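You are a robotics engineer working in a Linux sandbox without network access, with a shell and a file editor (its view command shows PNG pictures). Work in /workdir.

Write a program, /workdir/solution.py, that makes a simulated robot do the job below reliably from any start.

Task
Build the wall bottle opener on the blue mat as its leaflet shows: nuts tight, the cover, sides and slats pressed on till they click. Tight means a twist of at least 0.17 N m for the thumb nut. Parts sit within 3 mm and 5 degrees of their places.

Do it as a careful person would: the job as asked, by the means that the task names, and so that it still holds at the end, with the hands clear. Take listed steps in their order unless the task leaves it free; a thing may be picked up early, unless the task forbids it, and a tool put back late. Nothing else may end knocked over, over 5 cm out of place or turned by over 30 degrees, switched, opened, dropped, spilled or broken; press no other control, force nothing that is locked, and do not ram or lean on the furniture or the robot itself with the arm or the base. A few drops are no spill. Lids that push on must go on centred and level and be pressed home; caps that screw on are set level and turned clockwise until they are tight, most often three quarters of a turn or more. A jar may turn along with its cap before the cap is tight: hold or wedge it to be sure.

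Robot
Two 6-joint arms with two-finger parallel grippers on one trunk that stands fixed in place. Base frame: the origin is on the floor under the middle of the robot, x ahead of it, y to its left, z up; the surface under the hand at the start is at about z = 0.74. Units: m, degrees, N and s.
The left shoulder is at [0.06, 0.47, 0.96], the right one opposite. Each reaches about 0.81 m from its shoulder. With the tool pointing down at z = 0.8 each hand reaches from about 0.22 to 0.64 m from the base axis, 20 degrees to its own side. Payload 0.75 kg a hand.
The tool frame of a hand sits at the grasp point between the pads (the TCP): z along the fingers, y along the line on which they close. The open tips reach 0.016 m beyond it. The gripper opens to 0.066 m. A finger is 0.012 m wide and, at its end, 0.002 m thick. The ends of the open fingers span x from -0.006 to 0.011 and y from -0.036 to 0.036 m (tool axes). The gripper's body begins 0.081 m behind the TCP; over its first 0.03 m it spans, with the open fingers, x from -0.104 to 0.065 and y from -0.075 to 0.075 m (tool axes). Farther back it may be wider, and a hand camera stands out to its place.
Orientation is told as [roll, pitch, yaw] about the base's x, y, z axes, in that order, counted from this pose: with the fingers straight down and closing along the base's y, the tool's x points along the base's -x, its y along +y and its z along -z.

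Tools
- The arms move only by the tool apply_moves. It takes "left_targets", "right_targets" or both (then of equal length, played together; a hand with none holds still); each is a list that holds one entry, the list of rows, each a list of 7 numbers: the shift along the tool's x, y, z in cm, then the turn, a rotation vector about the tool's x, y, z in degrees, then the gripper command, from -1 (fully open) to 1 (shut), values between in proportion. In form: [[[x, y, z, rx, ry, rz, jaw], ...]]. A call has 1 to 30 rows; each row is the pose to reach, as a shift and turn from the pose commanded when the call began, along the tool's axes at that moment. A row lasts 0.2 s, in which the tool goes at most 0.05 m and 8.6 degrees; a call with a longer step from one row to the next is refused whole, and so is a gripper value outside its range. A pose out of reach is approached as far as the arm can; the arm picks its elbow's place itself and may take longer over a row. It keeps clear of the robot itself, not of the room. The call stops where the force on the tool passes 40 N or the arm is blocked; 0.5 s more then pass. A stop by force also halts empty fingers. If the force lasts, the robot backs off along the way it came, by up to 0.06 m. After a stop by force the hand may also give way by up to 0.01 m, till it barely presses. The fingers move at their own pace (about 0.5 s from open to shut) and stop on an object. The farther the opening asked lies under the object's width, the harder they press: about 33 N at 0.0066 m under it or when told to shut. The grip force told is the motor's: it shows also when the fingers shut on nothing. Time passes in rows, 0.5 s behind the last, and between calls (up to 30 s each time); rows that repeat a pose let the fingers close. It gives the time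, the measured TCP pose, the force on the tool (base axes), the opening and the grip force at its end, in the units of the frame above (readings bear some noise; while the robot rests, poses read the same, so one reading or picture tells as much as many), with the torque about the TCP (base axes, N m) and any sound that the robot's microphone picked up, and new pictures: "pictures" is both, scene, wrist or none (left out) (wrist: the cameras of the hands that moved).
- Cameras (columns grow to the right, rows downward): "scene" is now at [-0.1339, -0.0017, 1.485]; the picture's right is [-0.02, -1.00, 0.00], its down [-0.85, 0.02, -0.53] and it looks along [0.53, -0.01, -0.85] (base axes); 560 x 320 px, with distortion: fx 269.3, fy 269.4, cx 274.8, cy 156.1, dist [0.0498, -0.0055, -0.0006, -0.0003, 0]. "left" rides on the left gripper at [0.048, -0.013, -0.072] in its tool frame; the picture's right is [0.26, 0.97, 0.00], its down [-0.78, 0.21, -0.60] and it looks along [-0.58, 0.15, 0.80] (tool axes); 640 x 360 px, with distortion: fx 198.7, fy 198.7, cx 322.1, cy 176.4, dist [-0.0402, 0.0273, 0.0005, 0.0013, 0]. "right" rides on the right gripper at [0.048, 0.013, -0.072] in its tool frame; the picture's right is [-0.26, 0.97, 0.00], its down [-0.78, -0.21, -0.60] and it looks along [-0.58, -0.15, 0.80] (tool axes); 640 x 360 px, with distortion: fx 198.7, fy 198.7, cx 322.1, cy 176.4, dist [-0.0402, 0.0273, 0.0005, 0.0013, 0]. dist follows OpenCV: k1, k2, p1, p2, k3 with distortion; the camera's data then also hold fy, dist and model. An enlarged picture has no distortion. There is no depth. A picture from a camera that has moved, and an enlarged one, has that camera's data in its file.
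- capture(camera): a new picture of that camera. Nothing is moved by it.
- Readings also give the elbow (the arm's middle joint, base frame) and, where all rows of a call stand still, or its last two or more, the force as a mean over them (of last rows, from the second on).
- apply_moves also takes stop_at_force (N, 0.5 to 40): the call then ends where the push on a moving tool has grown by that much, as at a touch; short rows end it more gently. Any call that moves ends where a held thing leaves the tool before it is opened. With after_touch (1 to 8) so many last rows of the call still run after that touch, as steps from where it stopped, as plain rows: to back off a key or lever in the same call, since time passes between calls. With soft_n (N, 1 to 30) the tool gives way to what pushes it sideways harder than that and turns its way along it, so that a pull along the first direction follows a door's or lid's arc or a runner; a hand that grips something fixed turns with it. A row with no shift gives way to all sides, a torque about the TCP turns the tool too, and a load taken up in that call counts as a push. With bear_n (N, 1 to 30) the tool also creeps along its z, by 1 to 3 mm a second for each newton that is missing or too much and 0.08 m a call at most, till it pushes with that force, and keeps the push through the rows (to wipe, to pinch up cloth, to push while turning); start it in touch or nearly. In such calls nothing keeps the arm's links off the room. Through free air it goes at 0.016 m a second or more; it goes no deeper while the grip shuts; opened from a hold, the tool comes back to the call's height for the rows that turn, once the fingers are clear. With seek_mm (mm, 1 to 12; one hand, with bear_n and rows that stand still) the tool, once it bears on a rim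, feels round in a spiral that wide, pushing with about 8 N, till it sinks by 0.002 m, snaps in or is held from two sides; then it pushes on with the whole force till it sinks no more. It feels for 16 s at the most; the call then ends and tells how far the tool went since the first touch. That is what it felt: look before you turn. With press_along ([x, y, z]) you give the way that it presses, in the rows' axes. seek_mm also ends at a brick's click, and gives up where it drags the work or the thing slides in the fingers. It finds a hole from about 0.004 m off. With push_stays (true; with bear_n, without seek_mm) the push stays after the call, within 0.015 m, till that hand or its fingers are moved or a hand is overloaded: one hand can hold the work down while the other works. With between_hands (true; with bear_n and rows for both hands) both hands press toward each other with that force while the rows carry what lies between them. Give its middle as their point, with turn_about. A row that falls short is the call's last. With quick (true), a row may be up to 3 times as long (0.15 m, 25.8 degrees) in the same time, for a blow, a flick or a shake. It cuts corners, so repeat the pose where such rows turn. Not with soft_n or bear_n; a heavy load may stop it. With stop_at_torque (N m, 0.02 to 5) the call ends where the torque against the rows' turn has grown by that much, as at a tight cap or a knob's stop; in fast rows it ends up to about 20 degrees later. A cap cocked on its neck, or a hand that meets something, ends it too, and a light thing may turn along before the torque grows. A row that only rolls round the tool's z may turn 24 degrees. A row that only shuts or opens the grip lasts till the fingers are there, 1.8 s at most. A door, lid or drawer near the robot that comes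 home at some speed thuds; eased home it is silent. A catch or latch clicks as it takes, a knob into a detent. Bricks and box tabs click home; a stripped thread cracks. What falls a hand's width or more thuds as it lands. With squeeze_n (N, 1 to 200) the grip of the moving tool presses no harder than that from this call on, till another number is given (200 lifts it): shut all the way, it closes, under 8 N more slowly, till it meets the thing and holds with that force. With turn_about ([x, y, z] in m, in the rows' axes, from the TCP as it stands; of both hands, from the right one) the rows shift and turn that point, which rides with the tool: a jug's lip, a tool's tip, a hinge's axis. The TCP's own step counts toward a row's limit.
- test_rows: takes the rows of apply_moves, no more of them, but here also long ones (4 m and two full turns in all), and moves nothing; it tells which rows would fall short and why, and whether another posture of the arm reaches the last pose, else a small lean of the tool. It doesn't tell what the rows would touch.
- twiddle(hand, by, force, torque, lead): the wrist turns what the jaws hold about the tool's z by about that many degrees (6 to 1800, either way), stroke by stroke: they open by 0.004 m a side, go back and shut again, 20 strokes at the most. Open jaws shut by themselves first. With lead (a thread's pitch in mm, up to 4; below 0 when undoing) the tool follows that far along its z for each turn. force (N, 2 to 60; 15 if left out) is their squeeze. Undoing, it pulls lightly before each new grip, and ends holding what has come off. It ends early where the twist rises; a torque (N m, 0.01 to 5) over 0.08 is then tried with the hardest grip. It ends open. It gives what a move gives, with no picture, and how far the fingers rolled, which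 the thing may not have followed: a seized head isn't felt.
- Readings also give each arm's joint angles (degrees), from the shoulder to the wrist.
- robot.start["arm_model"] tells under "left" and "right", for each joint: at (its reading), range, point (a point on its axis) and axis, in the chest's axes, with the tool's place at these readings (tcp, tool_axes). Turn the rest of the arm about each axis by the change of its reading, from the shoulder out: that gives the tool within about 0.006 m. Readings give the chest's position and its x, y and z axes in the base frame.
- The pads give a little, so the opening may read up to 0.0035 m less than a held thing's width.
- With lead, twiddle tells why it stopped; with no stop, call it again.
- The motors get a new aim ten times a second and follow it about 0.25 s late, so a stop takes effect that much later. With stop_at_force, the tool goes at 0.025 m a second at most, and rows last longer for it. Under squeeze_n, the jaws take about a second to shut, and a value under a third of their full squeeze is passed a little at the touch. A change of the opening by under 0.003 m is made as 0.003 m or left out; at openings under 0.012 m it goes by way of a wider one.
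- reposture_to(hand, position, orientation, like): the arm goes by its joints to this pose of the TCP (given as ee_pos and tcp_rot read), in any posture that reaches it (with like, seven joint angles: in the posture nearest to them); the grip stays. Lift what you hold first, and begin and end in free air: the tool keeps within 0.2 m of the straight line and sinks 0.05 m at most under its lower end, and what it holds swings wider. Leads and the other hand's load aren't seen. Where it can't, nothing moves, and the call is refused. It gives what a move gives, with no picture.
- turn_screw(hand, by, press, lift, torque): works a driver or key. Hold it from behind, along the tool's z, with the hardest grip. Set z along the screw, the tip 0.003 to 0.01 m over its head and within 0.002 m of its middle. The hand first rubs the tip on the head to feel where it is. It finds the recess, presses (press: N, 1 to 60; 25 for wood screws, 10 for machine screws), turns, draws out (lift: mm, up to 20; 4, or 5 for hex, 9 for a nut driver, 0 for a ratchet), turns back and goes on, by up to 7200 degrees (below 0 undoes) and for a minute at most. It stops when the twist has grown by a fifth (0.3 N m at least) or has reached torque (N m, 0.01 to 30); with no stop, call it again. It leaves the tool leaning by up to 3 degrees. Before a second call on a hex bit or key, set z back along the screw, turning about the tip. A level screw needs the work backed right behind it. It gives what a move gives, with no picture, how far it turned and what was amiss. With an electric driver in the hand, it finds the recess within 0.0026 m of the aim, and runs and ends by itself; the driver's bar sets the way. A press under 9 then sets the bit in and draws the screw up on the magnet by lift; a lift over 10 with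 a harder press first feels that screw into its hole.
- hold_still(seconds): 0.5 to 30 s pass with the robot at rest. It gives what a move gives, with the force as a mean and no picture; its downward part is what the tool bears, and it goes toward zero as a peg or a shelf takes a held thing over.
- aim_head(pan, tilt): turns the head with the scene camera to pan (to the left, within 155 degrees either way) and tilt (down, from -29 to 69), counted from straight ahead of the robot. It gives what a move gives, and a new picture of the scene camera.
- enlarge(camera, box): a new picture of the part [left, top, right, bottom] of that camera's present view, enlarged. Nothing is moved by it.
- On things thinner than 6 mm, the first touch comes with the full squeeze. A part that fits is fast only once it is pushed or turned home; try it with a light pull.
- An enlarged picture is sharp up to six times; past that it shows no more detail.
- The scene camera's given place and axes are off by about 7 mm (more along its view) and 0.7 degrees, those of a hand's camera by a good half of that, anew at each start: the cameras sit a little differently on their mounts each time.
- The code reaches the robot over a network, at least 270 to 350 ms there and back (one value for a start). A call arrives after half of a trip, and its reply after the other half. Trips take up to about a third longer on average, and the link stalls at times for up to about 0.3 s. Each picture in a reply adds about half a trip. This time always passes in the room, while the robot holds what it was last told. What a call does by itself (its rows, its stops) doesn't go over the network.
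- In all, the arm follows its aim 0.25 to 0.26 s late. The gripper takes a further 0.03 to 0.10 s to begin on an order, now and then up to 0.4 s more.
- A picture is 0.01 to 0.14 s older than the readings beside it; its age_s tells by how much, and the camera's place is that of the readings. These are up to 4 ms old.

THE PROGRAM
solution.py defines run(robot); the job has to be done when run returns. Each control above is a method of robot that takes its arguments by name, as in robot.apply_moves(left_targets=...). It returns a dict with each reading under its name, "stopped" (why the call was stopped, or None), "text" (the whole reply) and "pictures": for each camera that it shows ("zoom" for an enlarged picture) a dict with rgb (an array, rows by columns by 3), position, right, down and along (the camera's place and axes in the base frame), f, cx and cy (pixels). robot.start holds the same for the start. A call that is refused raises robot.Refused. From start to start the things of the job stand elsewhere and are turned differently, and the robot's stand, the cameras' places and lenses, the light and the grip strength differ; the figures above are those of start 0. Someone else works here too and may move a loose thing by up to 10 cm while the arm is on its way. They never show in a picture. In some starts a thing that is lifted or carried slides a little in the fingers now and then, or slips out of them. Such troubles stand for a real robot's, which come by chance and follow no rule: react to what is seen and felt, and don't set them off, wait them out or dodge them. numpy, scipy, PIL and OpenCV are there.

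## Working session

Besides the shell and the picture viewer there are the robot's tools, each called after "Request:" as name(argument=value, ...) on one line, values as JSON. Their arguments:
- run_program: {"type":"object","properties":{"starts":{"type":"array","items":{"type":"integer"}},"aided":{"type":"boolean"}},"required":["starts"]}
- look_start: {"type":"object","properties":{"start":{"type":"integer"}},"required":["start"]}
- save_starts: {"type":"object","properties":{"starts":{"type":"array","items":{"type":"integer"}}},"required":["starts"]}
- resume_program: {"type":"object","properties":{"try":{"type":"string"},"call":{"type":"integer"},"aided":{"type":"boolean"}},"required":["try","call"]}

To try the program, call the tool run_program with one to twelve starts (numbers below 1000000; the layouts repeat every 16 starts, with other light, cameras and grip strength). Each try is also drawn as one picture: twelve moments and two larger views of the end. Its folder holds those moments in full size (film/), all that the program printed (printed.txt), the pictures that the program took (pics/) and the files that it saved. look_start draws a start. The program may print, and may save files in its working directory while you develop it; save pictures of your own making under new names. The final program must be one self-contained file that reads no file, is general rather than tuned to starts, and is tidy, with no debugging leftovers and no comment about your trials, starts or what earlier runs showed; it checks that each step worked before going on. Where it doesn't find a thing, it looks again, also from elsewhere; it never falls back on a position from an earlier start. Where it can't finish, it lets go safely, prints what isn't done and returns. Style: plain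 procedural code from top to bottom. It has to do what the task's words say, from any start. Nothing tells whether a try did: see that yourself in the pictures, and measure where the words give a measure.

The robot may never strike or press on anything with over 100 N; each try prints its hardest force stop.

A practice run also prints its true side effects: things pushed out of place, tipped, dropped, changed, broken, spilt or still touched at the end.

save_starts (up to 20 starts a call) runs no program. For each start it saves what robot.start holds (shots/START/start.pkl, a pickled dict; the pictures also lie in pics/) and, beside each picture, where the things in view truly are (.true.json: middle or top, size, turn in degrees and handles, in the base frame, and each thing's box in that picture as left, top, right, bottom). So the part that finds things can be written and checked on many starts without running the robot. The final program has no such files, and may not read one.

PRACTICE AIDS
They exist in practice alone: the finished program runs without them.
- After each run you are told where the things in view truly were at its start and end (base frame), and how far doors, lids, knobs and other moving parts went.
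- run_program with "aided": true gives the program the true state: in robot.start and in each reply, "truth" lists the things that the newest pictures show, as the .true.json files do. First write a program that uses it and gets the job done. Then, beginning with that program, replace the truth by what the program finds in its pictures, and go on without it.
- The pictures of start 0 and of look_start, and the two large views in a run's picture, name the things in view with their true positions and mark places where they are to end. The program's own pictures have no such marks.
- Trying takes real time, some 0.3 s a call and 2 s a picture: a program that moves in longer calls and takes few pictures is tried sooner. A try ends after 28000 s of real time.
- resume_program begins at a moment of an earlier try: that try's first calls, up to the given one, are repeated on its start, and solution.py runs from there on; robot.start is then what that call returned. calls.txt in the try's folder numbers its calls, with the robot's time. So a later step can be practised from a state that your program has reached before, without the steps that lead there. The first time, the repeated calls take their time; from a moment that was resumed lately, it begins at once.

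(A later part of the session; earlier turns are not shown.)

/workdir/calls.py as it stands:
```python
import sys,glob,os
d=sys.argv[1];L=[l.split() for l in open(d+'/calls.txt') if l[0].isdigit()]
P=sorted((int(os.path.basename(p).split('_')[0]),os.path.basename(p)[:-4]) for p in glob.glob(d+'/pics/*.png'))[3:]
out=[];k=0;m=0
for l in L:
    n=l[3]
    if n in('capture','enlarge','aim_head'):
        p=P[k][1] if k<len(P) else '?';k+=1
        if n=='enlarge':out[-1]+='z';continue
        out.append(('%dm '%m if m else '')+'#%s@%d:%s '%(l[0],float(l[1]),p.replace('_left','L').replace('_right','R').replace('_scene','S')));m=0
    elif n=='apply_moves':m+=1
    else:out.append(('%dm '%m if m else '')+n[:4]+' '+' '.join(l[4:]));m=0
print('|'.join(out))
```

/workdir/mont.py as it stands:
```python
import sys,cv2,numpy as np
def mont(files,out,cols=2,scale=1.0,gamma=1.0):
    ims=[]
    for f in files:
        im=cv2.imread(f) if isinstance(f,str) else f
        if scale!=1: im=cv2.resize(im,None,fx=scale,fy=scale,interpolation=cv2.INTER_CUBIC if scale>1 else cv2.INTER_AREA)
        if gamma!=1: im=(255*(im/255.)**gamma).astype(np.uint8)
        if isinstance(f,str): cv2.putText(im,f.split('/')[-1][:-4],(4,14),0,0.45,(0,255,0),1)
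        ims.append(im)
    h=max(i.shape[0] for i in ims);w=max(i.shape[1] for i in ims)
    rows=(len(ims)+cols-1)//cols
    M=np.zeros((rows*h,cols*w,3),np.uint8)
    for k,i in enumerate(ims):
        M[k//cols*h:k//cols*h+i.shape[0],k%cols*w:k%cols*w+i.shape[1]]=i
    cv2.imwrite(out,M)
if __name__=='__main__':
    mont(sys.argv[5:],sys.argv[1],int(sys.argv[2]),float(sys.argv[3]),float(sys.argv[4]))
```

View /workdir/runs/048_start170/film.png

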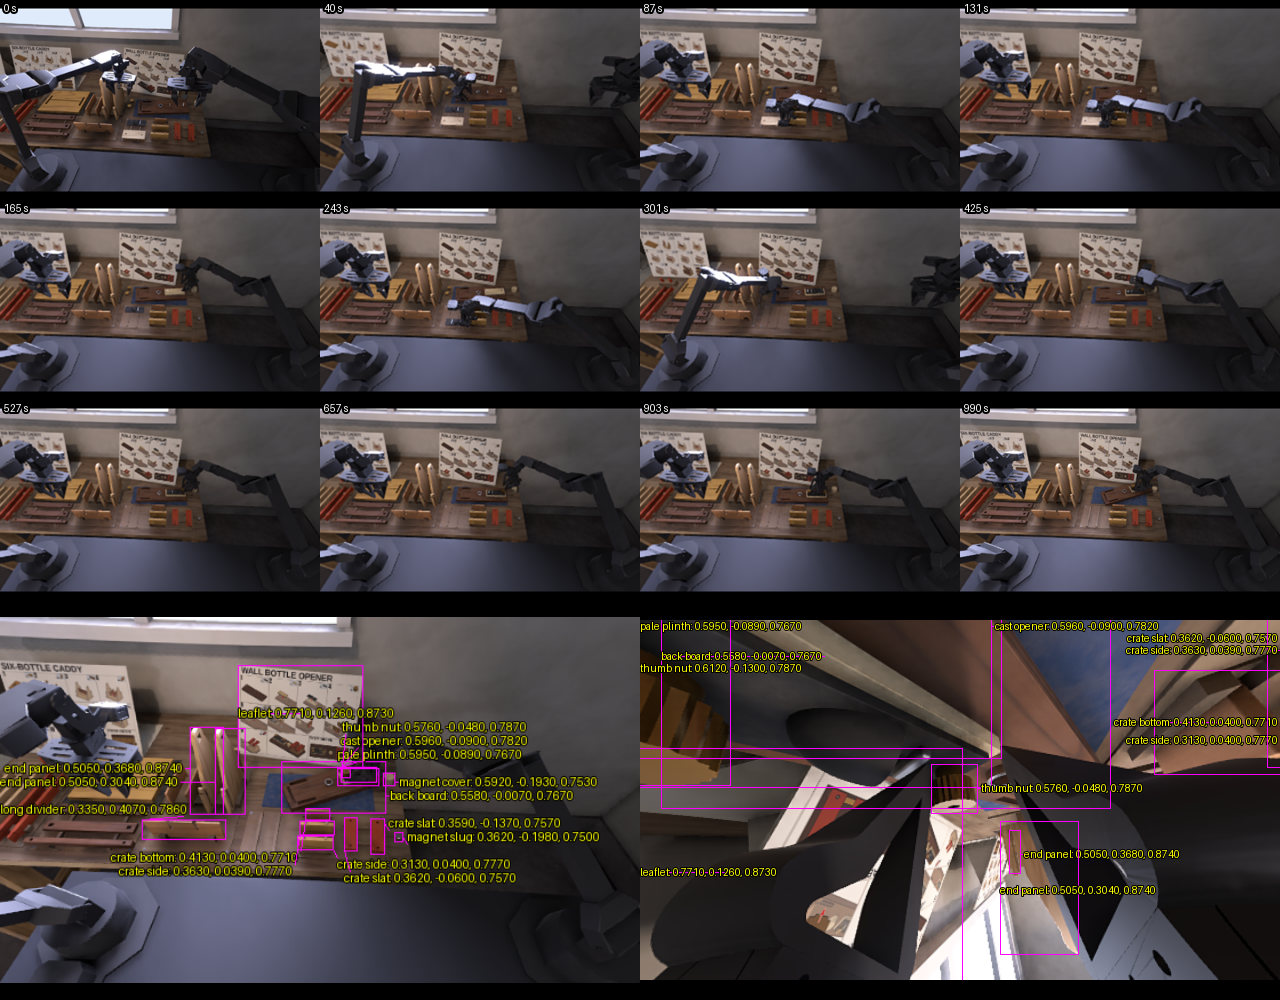

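View /tmp/m.jpg

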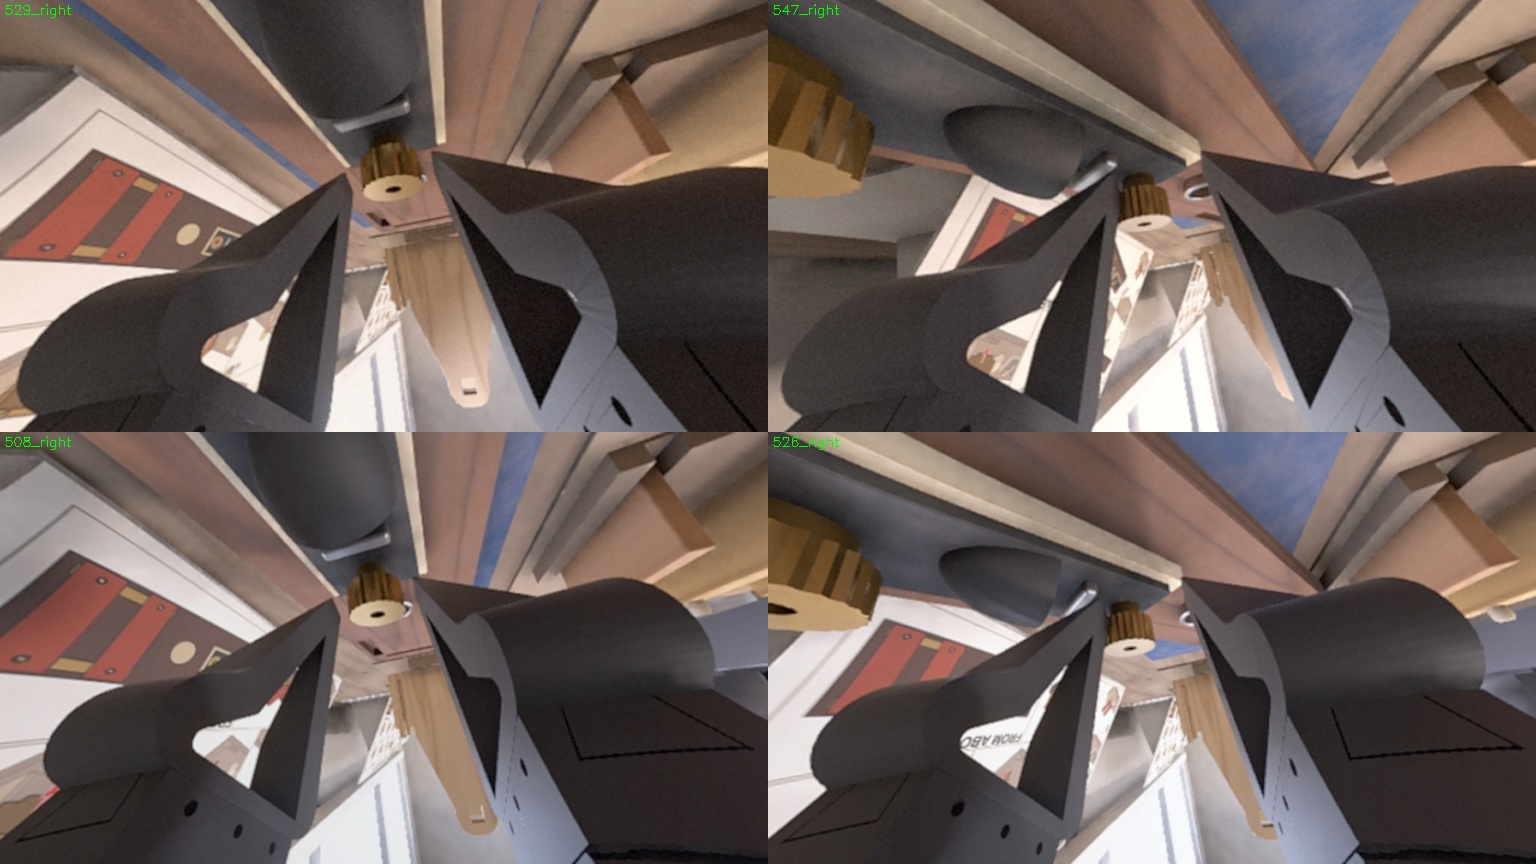

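```bash
cd /workdir && P=runs/047_start164/pics; python3 mont.py /tmp/m.jpg 3 0.8 0.7 $P/103_left.png $P/104_zoom.png $P/130_left.png $P/133_left.png $P/212_left.png $P/213_zoom.png $P/120_zoom.png $P/121_zoom.png $P/122_zoom.png $P/123_zoom.png $P/224_zoom.png $P/236_zoom.png; sed -n '85,98p' runs/047_start164/calls.txt | tr '\n' ';'; P=runs/047_start171/pics; python3 mont.py /tmp/m2.jpg 3 0.8 0.7 $P/708_left.png $P/715_left.png $P/740_left.png $P/743_left.png $P/757_left.png $P/762_left.png $P/763_zoom.png $P/771_left.png $P/804_left.png $P/867_left.png $P/894_left.png $P/895_zoom.png; python3 calls.py runs/047_start171 | fold -w 220 | tail -n 12 | head -n 8
```

```text
85 157.0 s capture;86 157.5 s enlarge;87 159.9 s apply_moves;88 161.7 s apply_moves;89 163.2 s apply_moves;90 164.8 s apply_moves;91 166.3 s apply_moves;92 168.5 s apply_moves;93 171.5 s apply_moves;94 172.9 s apply_moves;95 174.0 s reposture_to;96 176.2 s apply_moves;97 181.4 s apply_moves;98 181.8 s capture;repo |repo |#3@5:003S |#4@6:004S zzzz|2m #11@26:012L z|1m #14@29:015L z|1m #17@31:019L |1m #19@36:022L |1m #21@40:024L |4m #26@54:031R z|1m #29@56:034R z|1m #32@59:038R |1m #34@63:040R |1m #36@68:043R |4m #41@82:050L z|5
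m repo |3m #52@104:064S zzzz|2m #59@118:072L z|7m #68@138:083L z|2m #72@143:088L z|6m #80@153:097L z|3m #85@159:103L z|1m #88@165:106L z|5m #95@177:115L z|2m #99@182:119L z|38m #139@240:164L z|2m #143@245:168L z|5m #150@
255:176L z|3m #155@261:181L z|3m #160@285:188L z|5m #167@299:196L z|2m #171@303:200L z|3m #176@309:205L z|10m #188@328:218L z|1m #191@333:222L z|18m #211@375:244L z|18m #231@417:266L z|18m #251@459:288L z|18m #271@499:30
9L z|18m repo |1m #293@542:333L z|4m repo |1m #301@550:341L z|1m #304@554:344L z|1m #307@559:347L z|7m repo |3m #320@583:361S zzzz|2m #327@600:368L z|8m #337@622:379L z|2m #341@626:383L z|6m #349@637:391L z|11m #362@658:
405L z|3m #367@673:410L z|18m #387@718:431L z|18m #407@760:452L z|18m #427@801:473L z|20m #449@849:496L z|16m repo |1m #469@890:517L z|4m repo |1m #477@898:525L z|1m #480@902:528L z|4m #486@919:535R z|8m #496@938:545R z|
4m #502@947:551R z|4m #508@963:558L z|6m repo |3m #520@985:570S zzzz|2m #527@1002:577L z|2m #531@1011:581S zzzz|2m #538@1029:588L z|9m #549@1048:599L z|2m #553@1052:603L z|4m #559@1059:609L z|3m #564@1066:615L z|2m #568@
1079:619R z|10m #580@1101:631R z|4m #586@1110:637R z|4m #592@1125:644L z|5m #599@1138:651L z|2m #603@1142:655L z|5m #610@1151:662L z|4m #616@1159:668L z|3m #621@1172:673R z|10m #633@1195:686R z|2m #637@1199:690R z|4m #64
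3@1206:696R z|4m #649@1214:702R z|4m #655@1229:708L z|5m #662@1243:715L z|2m #666@1248:720L z|2m #670@1253:724L z|5m #677@1261:731L z|7m #686@1275:740L z|1m #689@1279:743L |13m #703@1300:757L |3m #707@1314:762L z|7m #716
```

View /tmp/m.jpg

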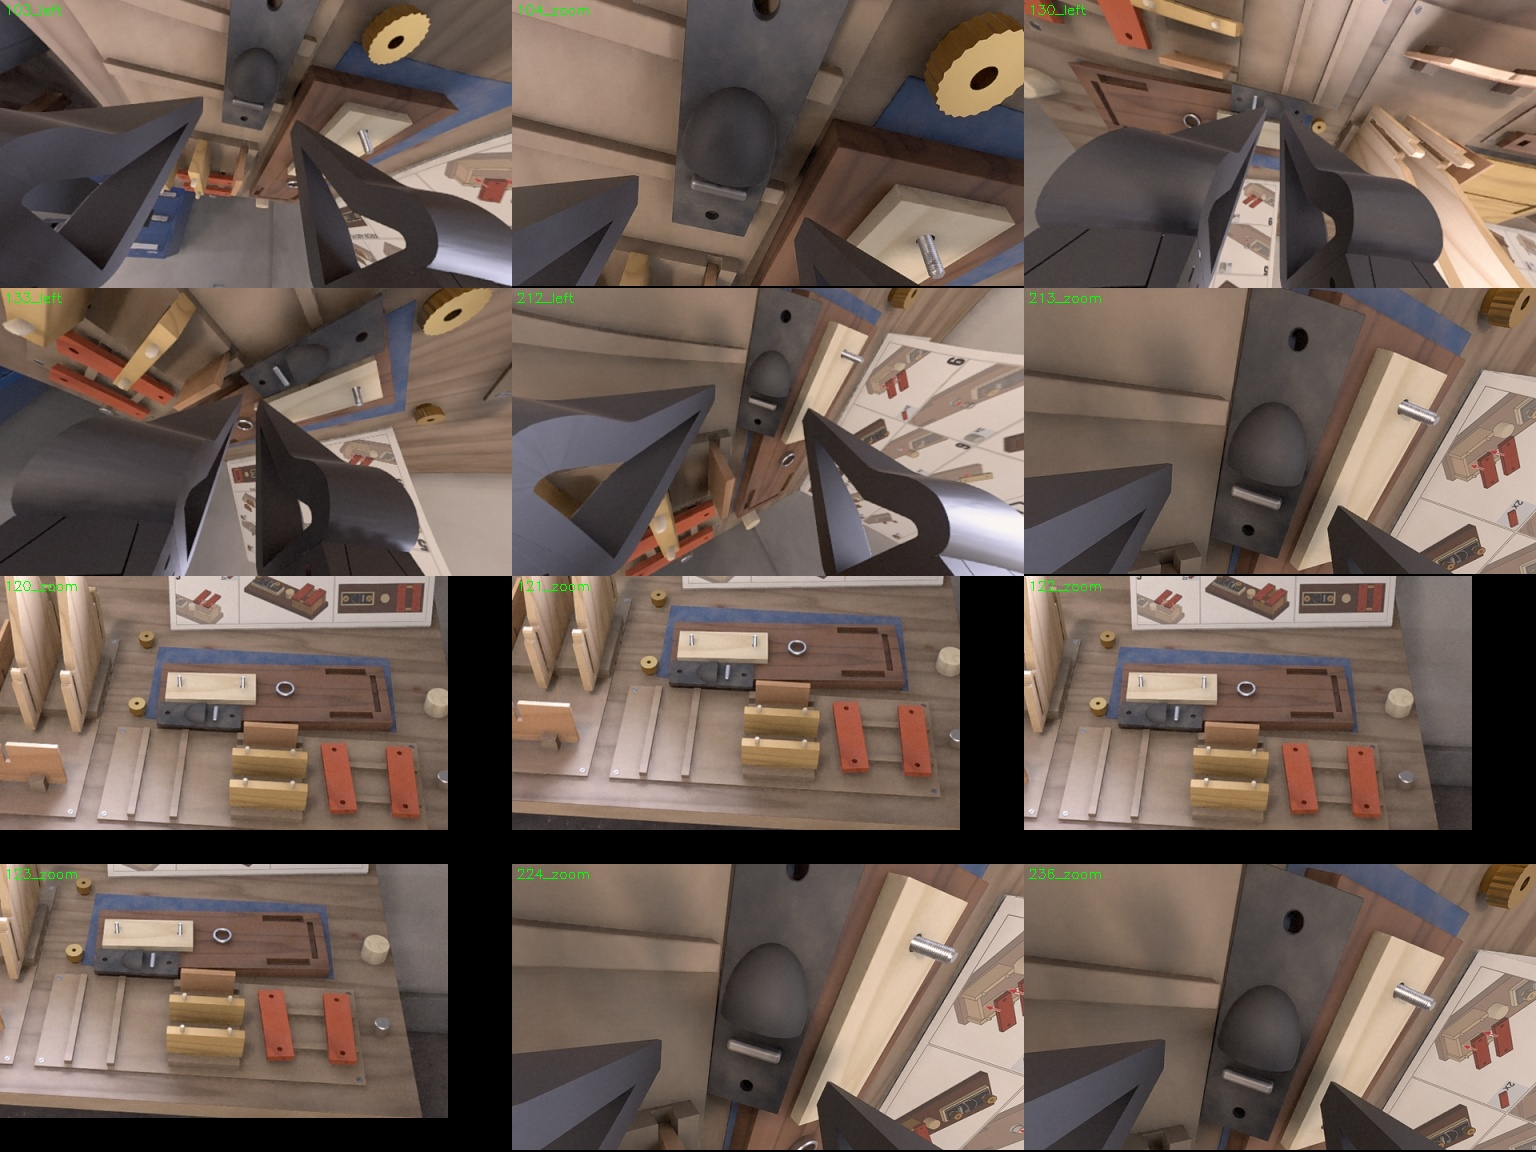

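View /tmp/m2.jpg

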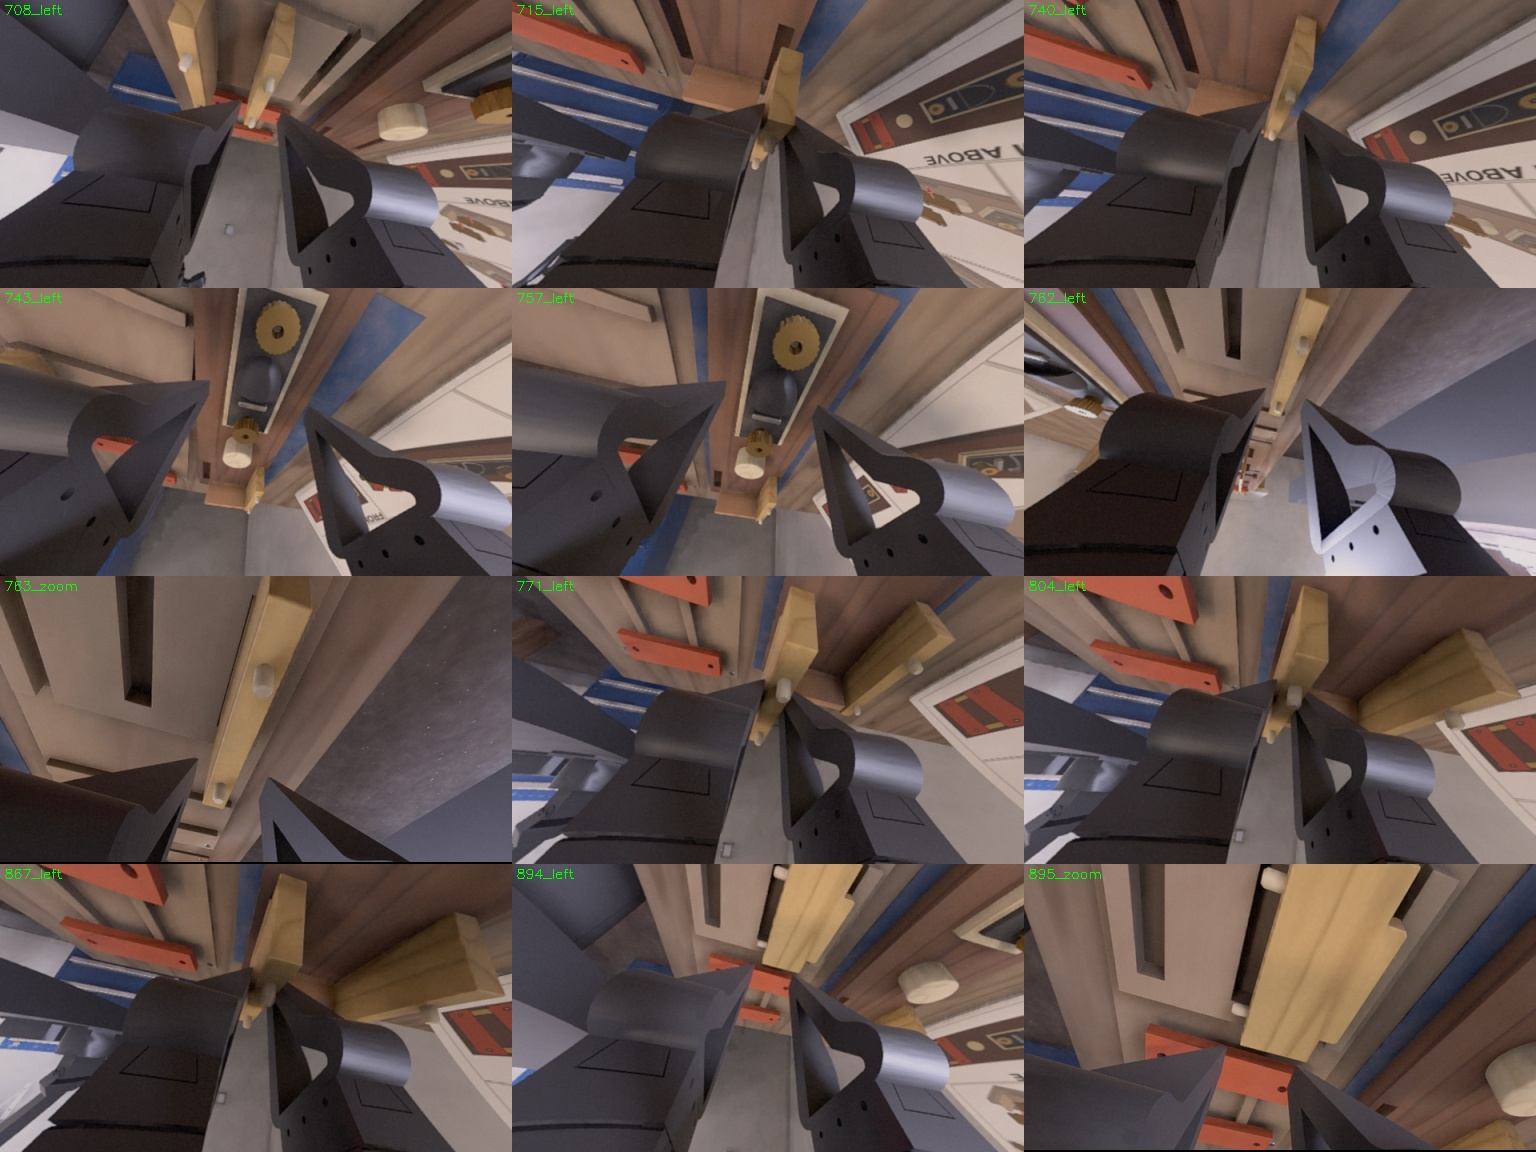

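```bash
cd /workdir && cat src/c_find.py; grep -n "SHAPES = " -A48 src/a_geometry.py
```

```text
# ---------------------------------------------------------------- finding things

# Lit and shaded tone of each part against the table's: log brightness, red over green, green over blue.
TONES = {
    'plinth': ((1.1, -0.25, -0.11), (0.5, -0.09, 0.11)), 'opener': ((0.0, -0.23, -0.18), (-0.9, -0.2, -0.17)),
    'bottom': ((0.55, 0.03, 0.13), (-0.55, 0.26, 0.48)), 'side': ((0.8, -0.1, 0.14), (-0.4, 0.17, 0.55)),
    'slat': ((0.22, 0.47, 0.08), (-0.3, 0.6, 0.25)), 'nut': ((1.0, -0.19, 0.04), (-0.75, 0.2, 0.68)),
    'slug': ((1.2, -0.34, -0.24), (-0.4, -0.08, 0.05)), 'cover': ((0.7, -0.15, 0.04), (0.0, -0.05, 0.19))}
# The turn about its own z after which a part looks and fits the same.
SYMMETRY = {'board': 360, 'plinth': 180, 'opener': 360, 'bottom': 180, 'side': 180, 'slat': 180,
            'nut': 15, 'slug': 15, 'cover': 15}
ROUND = ('nut', 'slug', 'cover')
SLOTTED = ('side', 'bottom')
# How else a part may lie after a fall: turned about its own x (degrees), or propped up on something (mm).
PROPPED, ON_SIDE = ((0, 4), (0, 12)), ((90, 0),)
FALLS = {'nut': ((62, 0), (90, 0), (180, 0)), 'slug': ((45, 0), (90, 0)), 'cover': ((90, 0), (180, 0)),
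         'bottom': ON_SIDE, 'side': ON_SIDE, 'plinth': PROPPED, 'opener': PROPPED, 'slat': PROPPED}
# How many of a shape's first solids have tops on which a part may come to rest.
SUPPORTS = {'bench': 7, 'surroundings': 3, 'board': 1, 'plinth': 1, 'opener': 1}
# Where the board's middle is looked for, from the robot; and the parts, from the mat's middle.
BOARD_AREA = np.array([[0.38, -0.25], [0.75, 0.33]])
AREA = np.array([[-0.30, -0.28], [0.2, 0.32]])


def grid(low, high, step):
    x, y = np.meshgrid(np.arange(low[0], high[0], step), np.arange(low[1], high[1], step), indexing='ij')
    return np.stack([x, y, 0 * x], -1)


BOARD_SHIFTS = grid((-0.02, -0.008), (0.021, 0.009), 0.004)[:, ::2].reshape(-1, 3)


def find_mat(picture, board):
    """The pose of the rectangle of the mat's size that best covers the blue near the board; or None."""
    step = 0.002
    points = grid(board['pose'][:2, 3] - (0.25, 0.35), board['pose'][:2, 3] + (0.25, 0.35), step) + UP * TABLE
    pixels, depth = project(picture, points)
    covered = hidden(points.reshape(-1, 3), picture['pose'][:3, 3], board).reshape(depth.shape)
    shown = in_frame(picture, pixels, depth) & ~covered
    colour = np.log(colours_at(picture, pixels) + 8)
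    colour -= np.median(colour[shown], axis=0)
    blue = np.minimum((colour[..., 2] - colour[..., 0]) / 0.8, (colour[..., 2] - colour[..., 1]) / 0.43)
    blue = np.clip((blue - 0.35) / 0.25, -0.6, 1) * shown
    best = (0.04, None)
    for yaw in np.arange(-25, 25.1, 1) * DEG:
        offset = grid((-0.2, -0.2), (0.201, 0.201), step) @ about(2, yaw)
        kernel = (np.abs(offset[..., :2]) < (0.075, 0.18)).all(-1)
        merit = cv2.filter2D(blue, -1, kernel / kernel.sum(), borderType=cv2.BORDER_CONSTANT)
        merit[np.linalg.norm(points - board['pose'][:3, 3], axis=-1) > 0.16] = 0
        if merit.max() > best[0]:
            best = (merit.max(), flat(*points.reshape(-1, 3)[merit.argmax()], yaw))
    return best[1]


def joined(tiles):
    """One picture out of several enlarged ones of the same view."""
    def inner(picture):
        return np.array([[picture['focal'][0], 0, picture['centre'][0]],
                         [0, picture['focal'][1], picture['centre'][1]], [0, 0, 1]])
    whole = dict(tiles[0])
    sizes = [np.array(tile['image'].shape[1::-1]) for tile in tiles]
    maps = [inner(whole) @ whole['pose'][:3, :3].T @ tile['pose'][:3, :3] @ np.linalg.inv(inner(tile)) for tile in tiles]
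    corners = np.vstack([cv2.perspectiveTransform(np.array([[(0.0, 0.0), span]]), warp)[0] for span, warp in zip(sizes, maps)])
    low = np.ceil(corners.min(0))
    span = tuple((corners.max(0) - low - 1).astype(int))
    total, weight = 0, 1e-9
    for tile, warp in zip(tiles, maps):
        warp = np.array([[1, 0, -low[0]], [0, 1, -low[1]], [0, 0, 1]]) @ warp
        fade = np.outer(*[np.bartlett(n) + 0.01 for n in tile['image'].shape[:2]]).astype(np.float32)
        fade = cv2.warpPerspective(fade, warp, span)[..., None]
        total = total + fade * cv2.warpPerspective(tile['image'], warp, span, borderMode=cv2.BORDER_REPLICATE)
        weight = weight + fade
    whole.update(image=(total / weight).astype(np.float32), centre=whole['centre'] - low)
    return whole


def tone_match(job, picture, kind, pixels):
    """From 0 to 1: how well the colour at each pixel suits this kind of part."""
    if 'table tone' not in picture:
        places, depth = project(picture, carry(job['bench']['pose'], grid((-0.28, -0.26), (0.14, 0.24), 0.01)))
        places = places[in_frame(picture, places, depth)]
        picture['table tone'] = np.median(colours_at(picture, places[None])[0], axis=0) if len(places) else 90.0
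    rows = np.resize(pixels, (len(pixels) // 1000 + 1, 1000, 2))
    level = np.log((colours_at(picture, rows).reshape(-1, 3)[:len(pixels)] + 8) / (picture['table tone'] + 8))
    leeway = (0.3, 0.08, 0.12)
    tone = np.column_stack([level.mean(1), -np.diff(level)]) / leeway
    lit, shaded = np.array(TONES[kind]) / leeway
    share = np.clip((tone - lit) @ (shaded - lit) / size(shaded - lit) ** 2, 0, 1)
    return np.exp(-0.5 * ((tone - lit - np.outer(share, shaded - lit)) ** 2).sum(1))


def shown_points(picture, body, screens):
    """Points within a body that the picture shows past the screens."""
    corners = body['shape']['corners']
    mix = np.random.default_rng(0).dirichlet(np.full(len(corners), 2.5 / len(corners)), 60)
    points = carry(body['pose'], mix @ corners)
    shown = in_frame(picture, *project(picture, points))
    for screen in screens:
        shown &= ~hidden(points, picture['pose'][:3, 3], screen)
    return points[shown]


def colour_match(job, picture, body, screens):
    points = shown_points(picture, body, screens)
    return tone_match(job, picture, body['kind'], project(picture, points)[0]).mean() if len(points) > 3 else 0.0


def resting_height(bodies, kind, points):
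    """The height of that among the bodies on which a part rests when its middle is over these points."""
    if kind == 'board':
        return np.full(points.shape[:-1], TABLE + 0.002)
    height = np.full(points.shape[:-1], TABLE)
    for body in bodies:
        reach = 0.45 * SHAPES[kind]['radius'] if body['kind'] == 'bench' and kind not in ROUND else 0
        local = carry(invert(body['pose']), points)[..., :2]
        for _, low, high in body['shape']['solids'][:SUPPORTS.get(body['kind'], 0)]:
            over = ((local > low[:2] - reach) & (local < high[:2] + reach)).all(-1)
            height = np.where(over, np.maximum(height, body['pose'][2, 3] + high[2]), height)
    return height


def lying(kind, tipped):
    """The pose of a part that rests with its middle over the origin."""
    turn = about(0, tipped * DEG)
    middle = turn @ SHAPES[kind]['middle']
    return pose(turn, (-middle[0], -middle[1], -(SHAPES[kind]['corners'] @ turn.T)[:, 2].min()))


def unexplained(picture, maps, known):
    """The edge maps with what the known bodies account for toned down."""
    covered = np.zeros(maps.shape[1:], np.uint8)
    for body in known:
        corners, depths = project(picture, carry(body['pose'], body['shape']['corners']))
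        if body['kind'] in TONES and depths.min() > 0.01:
            cv2.fillConvexPoly(covered, cv2.convexHull(np.int32(corners / 2)), 1)
        elif body['kind'] in ('board', 'bench'):
            for pixel in edge_samples(picture, [body], spacing=3)['pixel']:
                cv2.circle(covered, np.int32(pixel / 2 + 0.5), 2, 1, -1)
    return np.where(covered > 0, np.float32(0.25), np.minimum(maps, 0.7))


def racked_poses(job, kind):
    """The poses that a panel can have in the rack's slots. The bottom is thin enough to stay leaning there."""
    leaning = [pose(about(0, side * 14 * DEG), (0, side * 0.0015, 0.001)) for side in (-1, 1) if kind == 'bottom']
    return [job['bench']['pose'] @ slot @ lean for slot in SLOTS for lean in (np.eye(4), *leaning)]


def likely_poses(job, picture, kind, screens, tipped, propped):
    """The places and turns at which the picture's edges look most like the part."""
    shape, rest = SHAPES[kind], lying(kind, tipped)
    step = max(0.0025, shape['radius'] / 26)
    if kind == 'board':
        places = grid(*BOARD_AREA, step).reshape(-1, 3)
    else:
        places = carry(job['bench']['pose'], grid(*AREA, step).reshape(-1, 3))
    places[:, 2] = resting_height(screens, kind, places) + propped * MM
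    middles = places + carry(rest, shape['middle'])
    pixels, depth = project(picture, middles)
    tone = np.ones(len(places))
    if kind != 'board':
        upper = project(picture, places + 1.9 * carry(rest, shape['middle']))[0]
        tone = np.maximum(tone_match(job, picture, kind, pixels), tone_match(job, picture, kind, upper))
    keep = in_frame(picture, pixels, depth) & (tone > 0.08) & (distance(middles, screens, 0.01) > 0.002)
    if not keep.any():
        return []
    places, pixels = places[keep], pixels[keep]
    maps = unexplained(picture, edge_maps(picture, 6 if kind == 'board' else 3), screens)
    yaws = [0] if kind in ROUND and tipped % 180 == 0 else np.arange(0, 360 if tipped else SYMMETRY[kind], 4 if step > 0.003 else 6)
    merit = np.zeros((len(places), len(yaws)))
    cells = np.unique(places[:, :2] // (0.1 * np.median(depth[keep])), axis=0, return_inverse=True)[1].ravel()
    for cell in range(cells.max() + 1):
        inside = np.nonzero(cells == cell)[0]
        anchor = inside[len(inside) // 2]
        for column, yaw in enumerate(yaws):
            frame = flat(*places[anchor], yaw * DEG) @ rest
            points, along, _ = outline(shape, carry(invert(frame), picture['pose'][:3, 3]))
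            some = slice(0, None, len(points) // 70 + 1)
            template = project(picture, carry(frame, points[some]))[0]
            tangent = project(picture, carry(frame, points[some] + 1e-4 * along[some]))[0] - template
            merit[inside, column] = edge_support(maps, pixels[inside, None] + template - pixels[anchor], tangent[:, ::-1] * (1, -1))
    merit *= 1 + tone[keep, None]
    found = []
    while len(found) < 50 and merit.max() > 0:
        row, column = np.unravel_index(merit.argmax(), merit.shape)
        found += [flat(*places[row], (yaws[column] + flip) * DEG) @ rest for flip in range(0, SYMMETRY[kind], 180)]
        merit[np.linalg.norm(places[:, :2] - places[row, :2], axis=1) < 2.5 * step] = 0
    return found


def middle_of(body):
    return carry(body['pose'], body['shape']['middle'])


def in_line(picture, body, others):
    """Whether the body only covers a known one of its kind."""
    eye = picture['pose'][:3, 3]
    ray = (middle_of(body) - eye) / size(middle_of(body) - eye)
    return any(other['kind'] == body['kind'] and size(np.cross(middle_of(other) - eye, ray)) < 0.008 for other in others)


def bar_contrast(picture, opener):
    """Above zero if the opener's shiny bar is at the end where its pose has it."""
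    spots = (grid((19, -8), (25.1, 8.1), 1) + (0, 0, 12)) * MM
    bar, hood = [colours_at(picture, project(picture, carry(opener['pose'], spots * (end, 1, 1)))[0]) for end in (1, -1)]
    return np.ptp(bar.mean((1, 2))) - np.ptp(hood.mean((1, 2)))


def mere_scenery(job, body, screens):
    """Whether the first and the last picture from above show the same at the body's place, though no such part was there."""
    places = [middle for kind, middle in job['first places'] if kind == body['kind']]
    if len(job['overviews']) < 2 or any(size(place - middle_of(body)) < 0.006 + body['shape']['radius'] / 4 for place in places):
        return False
    points = shown_points(job['overviews'][1], body, screens)
    if len(points) < 25:
        return False
    first, last = [np.log(colours_at(picture, project(picture, points[None])[0])[0] + 8) for picture in job['overviews']]
    return np.percentile(np.abs(last - first).max(1), 75) < 0.16


def merit_of(job, picture, body, screens):
    """From 0 to 1: how well a fitted body agrees with the picture and with what else is known."""
    others = [screen for screen in screens if screen['kind'] != 'bench']
    inner = carry(body['pose'], 0.7 * body['shape']['corners'] + 0.3 * body['shape']['middle'])
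    if distance(inner, others, 0.01).min() < 0 or in_line(picture, body, others):
        return 0
    if sum(kind == body['kind'] and size(middle - middle_of(body)) < 0.008 for kind, middle in job['sought in vain']) > 1:
        return 0
    if body['kind'] == 'opener' and bar_contrast(picture, body) < 0:
        return 0
    merit = body['match'] * body['seen'] / (body['seen'] + 3)
    if body['kind'] == 'board':
        return merit
    by_leaflet = carry(invert(job['bench']['pose']), middle_of(body))[0] > 0.115
    merit *= (0.85 if by_leaflet else 1) * (0.65 if mere_scenery(job, body, screens) else 1)
    return merit * min(1, 0.4 + colour_match(job, picture, body, screens))


def search(job, picture, kind, screens, tipped=0, propped=0, least=0.47):
    """The body of this kind that fits the picture best, apart from those that are known; or None."""
    maps = np.minimum(edge_maps(picture, 6 if kind == 'board' else 3), 0.7)
    bodies = []
    for frame in likely_poses(job, picture, kind, screens, tipped, propped):
        body = {'kind': kind, 'shape': SHAPES[kind], 'pose': frame}
        samples = edge_samples(picture, [body], screens)
        if len(samples['pixel']) > 8:
            body.update(seen=len(samples['pixel']), match=edge_support(maps, samples['pixel'], samples['normal']))
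            bodies.append(body)
    bodies = sorted(bodies, key=lambda body: -merit_of(job, picture, body, screens))[:6]
    if kind in SLOTTED and not tipped:
        bodies += [{'kind': kind, 'shape': SHAPES[kind], 'pose': frame} for frame in racked_poses(job, kind)]
    for body in bodies:
        height, tilt = 0.006 if propped or kind == 'board' else 0.001, 10 * DEG * (propped > 0)
        rough_fit(picture, [body], screens, mover([body], spread(0.005 if kind == 'board' else 0.0015, 0, tilt, 2 * DEG), middle_of(body)))
        fine_fit([picture], [body], screens, [mover([body], spread(0.004, height, tilt, 3 * DEG), middle_of(body))])
        body['merit'] = merit_of(job, picture, body, screens)
    return max((body for body in bodies if body['merit'] > least), key=lambda body: body['merit'], default=None)


def refit(picture, body, shifts):
    """The best of the fits of a lying body that begin at these shifts from its pose."""
    trials = [dict(body, pose=pose(place=shift) @ body['pose']) for shift in shifts]
    for trial in trials * 2:
        fine_fit([picture], [trial], [], [mover([trial], spread(0.006, 0.004, 0, 3 * DEG))])
    return max(trials, key=lambda trial: trial['match'])


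def find_bench(job, picture):
    """Finds the board, the mat and the tray, and corrects the picture's pose by their known sizes."""
    board = search(job, picture, 'board', [], least=0.3)
    if board is None:
        return False
    board = refit(picture, board, BOARD_SHIFTS)
    sight = board['pose'][:3, 3] - picture['pose'][:3, 3]
    board['pose'][:3, 3] += sight * (TABLE + 0.002 - board['pose'][2, 3]) / sight[2]
    movers = [mover([picture], spread(0.007, 0.01, 0.7 * DEG, 0.7 * DEG)), mover([board], spread(0.02, 0, 0, 3 * DEG))]
    fine_fit([picture], [board], [], movers)
    mat = find_mat(picture, board)
    if mat is None:
        return False
    bench = {'kind': 'bench', 'shape': SHAPES['bench'], 'pose': mat}
    fine_fit([picture], [bench, board], [], movers + [mover([bench], spread(0.004, 0, 0, DEG))])
    job.update(board=board, bench=bench, surroundings={'kind': 'surroundings', 'shape': SURROUNDINGS, 'pose': bench['pose']})
    return bench['match'] > 0.35 and board['match'] > 0.6


175:SHAPES = {
176-    'bench': make_shape(
177-        ('rim', -75, 75, -180, 180, 0, 2), ('box', -255, -95, -205, 215, 0, 4),
178-        ('block', -75, 75, -180, 180, -9, 2),
179-        ('block', -250, -100, 167, 177, 0, 12), ('block', -250, -100, 113, 123, 0, 12),
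180-        ('block', -153, -143, -200, -80, 0, 12), ('block', -207, -197, -200, -80, 0, 12),
181-        ('block', -242, -106, -46, 46, 0, 18), gap=3),
182-    'board': make_shape(
183-        ('box', -165, 165, -56, 56, 0, 19.9), ('rim', 142.7, 151.6, -36.7, 36.7, 0, 19.8),
184-        ('rim', 77.5, 138.5, 36.7, 49.3, 0, 19.8), ('rim', 77.5, 138.5, -49.3, -36.7, 0, 19.8),
185-        ('rod', 16, 0, 13.3, 20, 28, 0, 1), ('hole', 16, 0, 10.6, 28, 1),
186-        ('rod', -135, 0, 2.7, 20, 49, 0, 0), ('rod', -45, 0, 2.7, 20, 49, 0, 0), gap=2),
187-    'plinth': make_shape(('box', -64, 64, -26, 26, 0, 10), *both_faces(-45, 0, 3.5, 10), *both_faces(45, 0, 3.5, 10)),
188-    'opener': make_shape(
189-        ('box', -58, 58, -21, 21, 0, 5), *both_faces(-45, 0, 3.5, 5), *both_faces(45, 0, 3.5, 5),
190-        ('hull', (-23, -5, 5), (-23, 5, 5), *[(x, y, z) for x, w, h in ((-12, 16, 16), (9, 19, 21))
191-                                              for y, z in ((-w, 5), (-0.65 * w, h), (0.65 * w, h), (w, 5))]),
192-        ('rim', 20, 24, -12.5, 12.5, 5, 12), ('block', 20, 24, -12.5, 12.5, 5, 12)),
193-    'nut': make_shape(('rod', 0, 0, 11.8, 8, 21, 0, 0), ('rod', 0, 0, 7.6, 0, 8, 0, 0), *both_faces(0, 0, 3, 21)),
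194-    'slug': make_shape(('rod', 0, 0, 10, 0, 20, 1, 1)),
195-    'cover': make_shape(('cap', 0, 0, 18, 0, 26, 0, 2), ('hole', 0, 0, 13.6, 0, -1)),
196-    'bottom': make_shape(('box', -36, 36, -4, 4, 0, 49)),
197-    'side': make_shape(('box', -48, 48, -6, 6, 9.3, 52), ('box', -30, 30, -6, 6, 0, 9.3),
198-                       ('rod', -29, 0, 3, 52, 61, 0, 1), ('rod', 29, 0, 3, 52, 61, 0, 1)),
199-    'slat': make_shape(('box', -17, 17, -54, 54, 0, 10), *both_faces(0, -43, 3.3, 10), *both_faces(0, 43, 3.3, 10)),
200-}
201-
202-# What else stands on the table, seen from the mat's middle: the next kit and the leaflet.
203-SURROUNDINGS = make_shape(
204-    ('block', -295, 600, -268, 900, -40, 0), ('block', -257, 85, 243, 700, -9, 4),
205-    ('block', -88, 28, 246, 520, 0, 26), ('block', -126, 66, 257, 335, 20, 127), ('block', -99, 41, 335, 470, 0, 80),
206-    ('hull', *[(x, y, z) for y in (257, 335) for x, z in ((-102, 125), (42, 125), (-57, 262), (-3, 262))]),
207-    ('block', -215, -185, 262, 480, 0, 88),
208-    ('hull', *[(x, y, z) for y in (-240, 240) for x, z in ((160, 0), (400, 0), (250, 270), (400, 270))]))
209-
210-# One finger in the tool's frame, with y counted from its gripping face.
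211-FINGER_WIRES = [((4.85, -0.1, 16), (-4.85, -0.1, 16)), ((-5, 0, 15), (-17.7, 3.5, -20)), ((5.15, 3.4, 15), (12.3, 18.4, -20)),
212-                ((-0.9, 2.1, -3), (4.6, 4.7, -30)), ((-1.6, 2, -3), (-11.2, 4.7, -30))]
213-FINGER_HULLS = [[(x, y, z) for x, z, inner, outer in ((5, 16, 0, 3), (-5, 16, 0, 3), (16.2, -38, 5.6, 26.3), (-24.4, -38, 5.6, 26.3))
214-                 for y in (inner, outer)],
215-                [(x, y, z) for y in (6, 31) for x, z in ((16, -39), (25, -51), (26.5, -58), (24, -66), (28, -85), (-28, -85), (-25, -39))]]
216-
217-
218-def finger_shape(opening):
219-    """Both fingers in the tool's frame, at this opening."""
220-    pieces = []
221-    for side in (-1, 1):
222-        def at(*points):
223-            return [(x, side * (opening / 2 / MM + y), z) for x, y, z in points]
```

```bash
cd /workdir && P=runs/047_start171/pics; python3 mont.py /tmp/m.jpg 4 0.62 0.7 $P/772_zoom.png $P/776_zoom.png $P/805_zoom.png $P/810_zoom.png $P/814_zoom.png $P/831_zoom.png $P/836_zoom.png $P/840_zoom.png $P/868_zoom.png $P/872_left.png $P/873_zoom.png $P/885_zoom.png $P/716_zoom.png $P/721_zoom.png $P/725_zoom.png $P/732_zoom.png; sed -n '716,826p' runs/047_start171/calls.txt | awk '{printf "%s:%s%s ", $1,$2,substr($4,1,1)}'; cat t_159.py; sed -n 1,60p dbg.py
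```

```text
716:1336.0c 717:1336.5e 718:1338.9a 719:1340.9a 720:1341.2c 721:1341.7e 722:1344.5a 723:1346.2a 724:1347.6a 725:1349.1a 726:1350.6a 727:1352.0a 728:1353.5a 729:1354.9a 730:1356.4a 731:1357.8a 732:1359.3a 733:1360.7a 734:1362.2a 735:1363.9a 736:1365.3a 737:1366.8a 738:1368.2a 739:1369.7a 740:1371.1a 741:1372.6a 742:1374.0a 743:1375.5a 744:1377.0a 745:1378.4a 746:1379.8a 747:1381.3a 748:1381.7c 749:1382.2e 750:1385.0a 751:1386.8a 752:1389.6a 753:1389.9c 754:1390.4e 755:1393.1a 756:1395.3a 757:1395.7c 758:1396.2e 759:1399.1a 760:1400.6a 761:1402.0a 762:1403.5a 763:1404.9a 764:1406.3a 765:1407.7a 766:1409.2a 767:1410.6a 768:1412.0a 769:1413.5a 770:1414.9a 771:1416.3a 772:1417.8a 773:1419.3a 774:1419.6c 775:1420.1e 776:1422.9a 777:1424.7a 778:1426.2a 779:1426.5c 780:1427.1e 781:1429.5a 782:1431.7a 783:1432.0c 784:1432.5e 785:1435.6a 786:1437.0a 787:1438.5a 788:1440.0a 789:1441.4a 790:1442.9a 791:1444.3a 792:1445.7a 793:1447.2a 794:1448.6a 795:1450.1a 796:1451.6a 797:1453.0a 798:1454.5a 799:1455.9a 800:1457.3a 801:1458.8a 802:1460.3a 803:1461.7a 804:1463.2a 805:1464.7a 806:1466.2a 807:1467.6a 808:1469.1a 809:1470.5a 810:1470.9c 811:1471.3e 812:1474.0a 813:1475.9a 814:1478.5a 815:1478.9c 816:1479.3e 817:1482.5a 818:1484.5a 819:1486.2a 820:1488.0a 821:1489.7a 822:1490.9a 823:1493.2a 824:1498.2a 825:1499.9a 826:1500.2c from replay import *
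job,r=ready('runs/046_start159');built(job,6);p=scene(job,r,556);follow_board(job,p);arm=job['arms'][1];arm['gap']=.022
b=[b for b in job['parts'] if b['kind']=='bottom'][0];p0=b['pose'];ims=[]
for n,ask in((553,.1*DEG),(563,UNCHECKED),(563,UNCHECKED)):
    b.update(pose=p0,askew=ask);r.at(n);o=main.look(job,arm,b);print(difference(p0,b['pose'])*U,b['match'],b['weakest']);ims.append(cv2.imread('L%03d.jpg'%ST['n']))
cv2.imwrite('/tmp/m.jpg',np.vstack(ims))
job['parts']=[x for x in job['parts'] if x is not b]
for n in(556,567,594):
    p=scene(job,r,n);f=search(job,p,'bottom',things(job));print(n,f and (f['merit'],difference(p0,f['pose'])*U))
from main import *
import pickle,glob,time
from mont import mont
np.set_printoptions(precision=2,suppress=True,linewidth=200)
cv2.setNumThreads(1)
def draw(pic,bodies,screens=(),sc=1,gamma=0.75,crop=None,colors=None):
    im=np.clip(pic['image'][:,:,::-1],0,255);im=(255*(im/255.)**gamma).astype(np.uint8)
    im=cv2.resize(im,None,fx=sc,fy=sc,interpolation=cv2.INTER_CUBIC if sc>1 else cv2.INTER_AREA)
    if bodies:
        s=edge_samples(pic,bodies,screens,spacing=5/sc)
        for u,o in zip(s['pixel'],s['owner']): cv2.circle(im,tuple(np.round(((u+.5)*sc-.5)*16).astype(int)),9,colors[o] if colors else(0,255,0),-1,cv2.LINE_AA,4)
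    if crop: im=im[int(crop[1]*sc):int(crop[3]*sc),int(crop[0]*sc):int(crop[2]*sc)]
    return np.ascontiguousarray(im)
DOWN=np.diag([-1.,1,-1])
def readT(r,h): return pose(Rotation.from_euler('xyz',r[h+'_tcp_rot'],degrees=True).as_matrix()@DOWN,r[h+'_ee_pos'])
```

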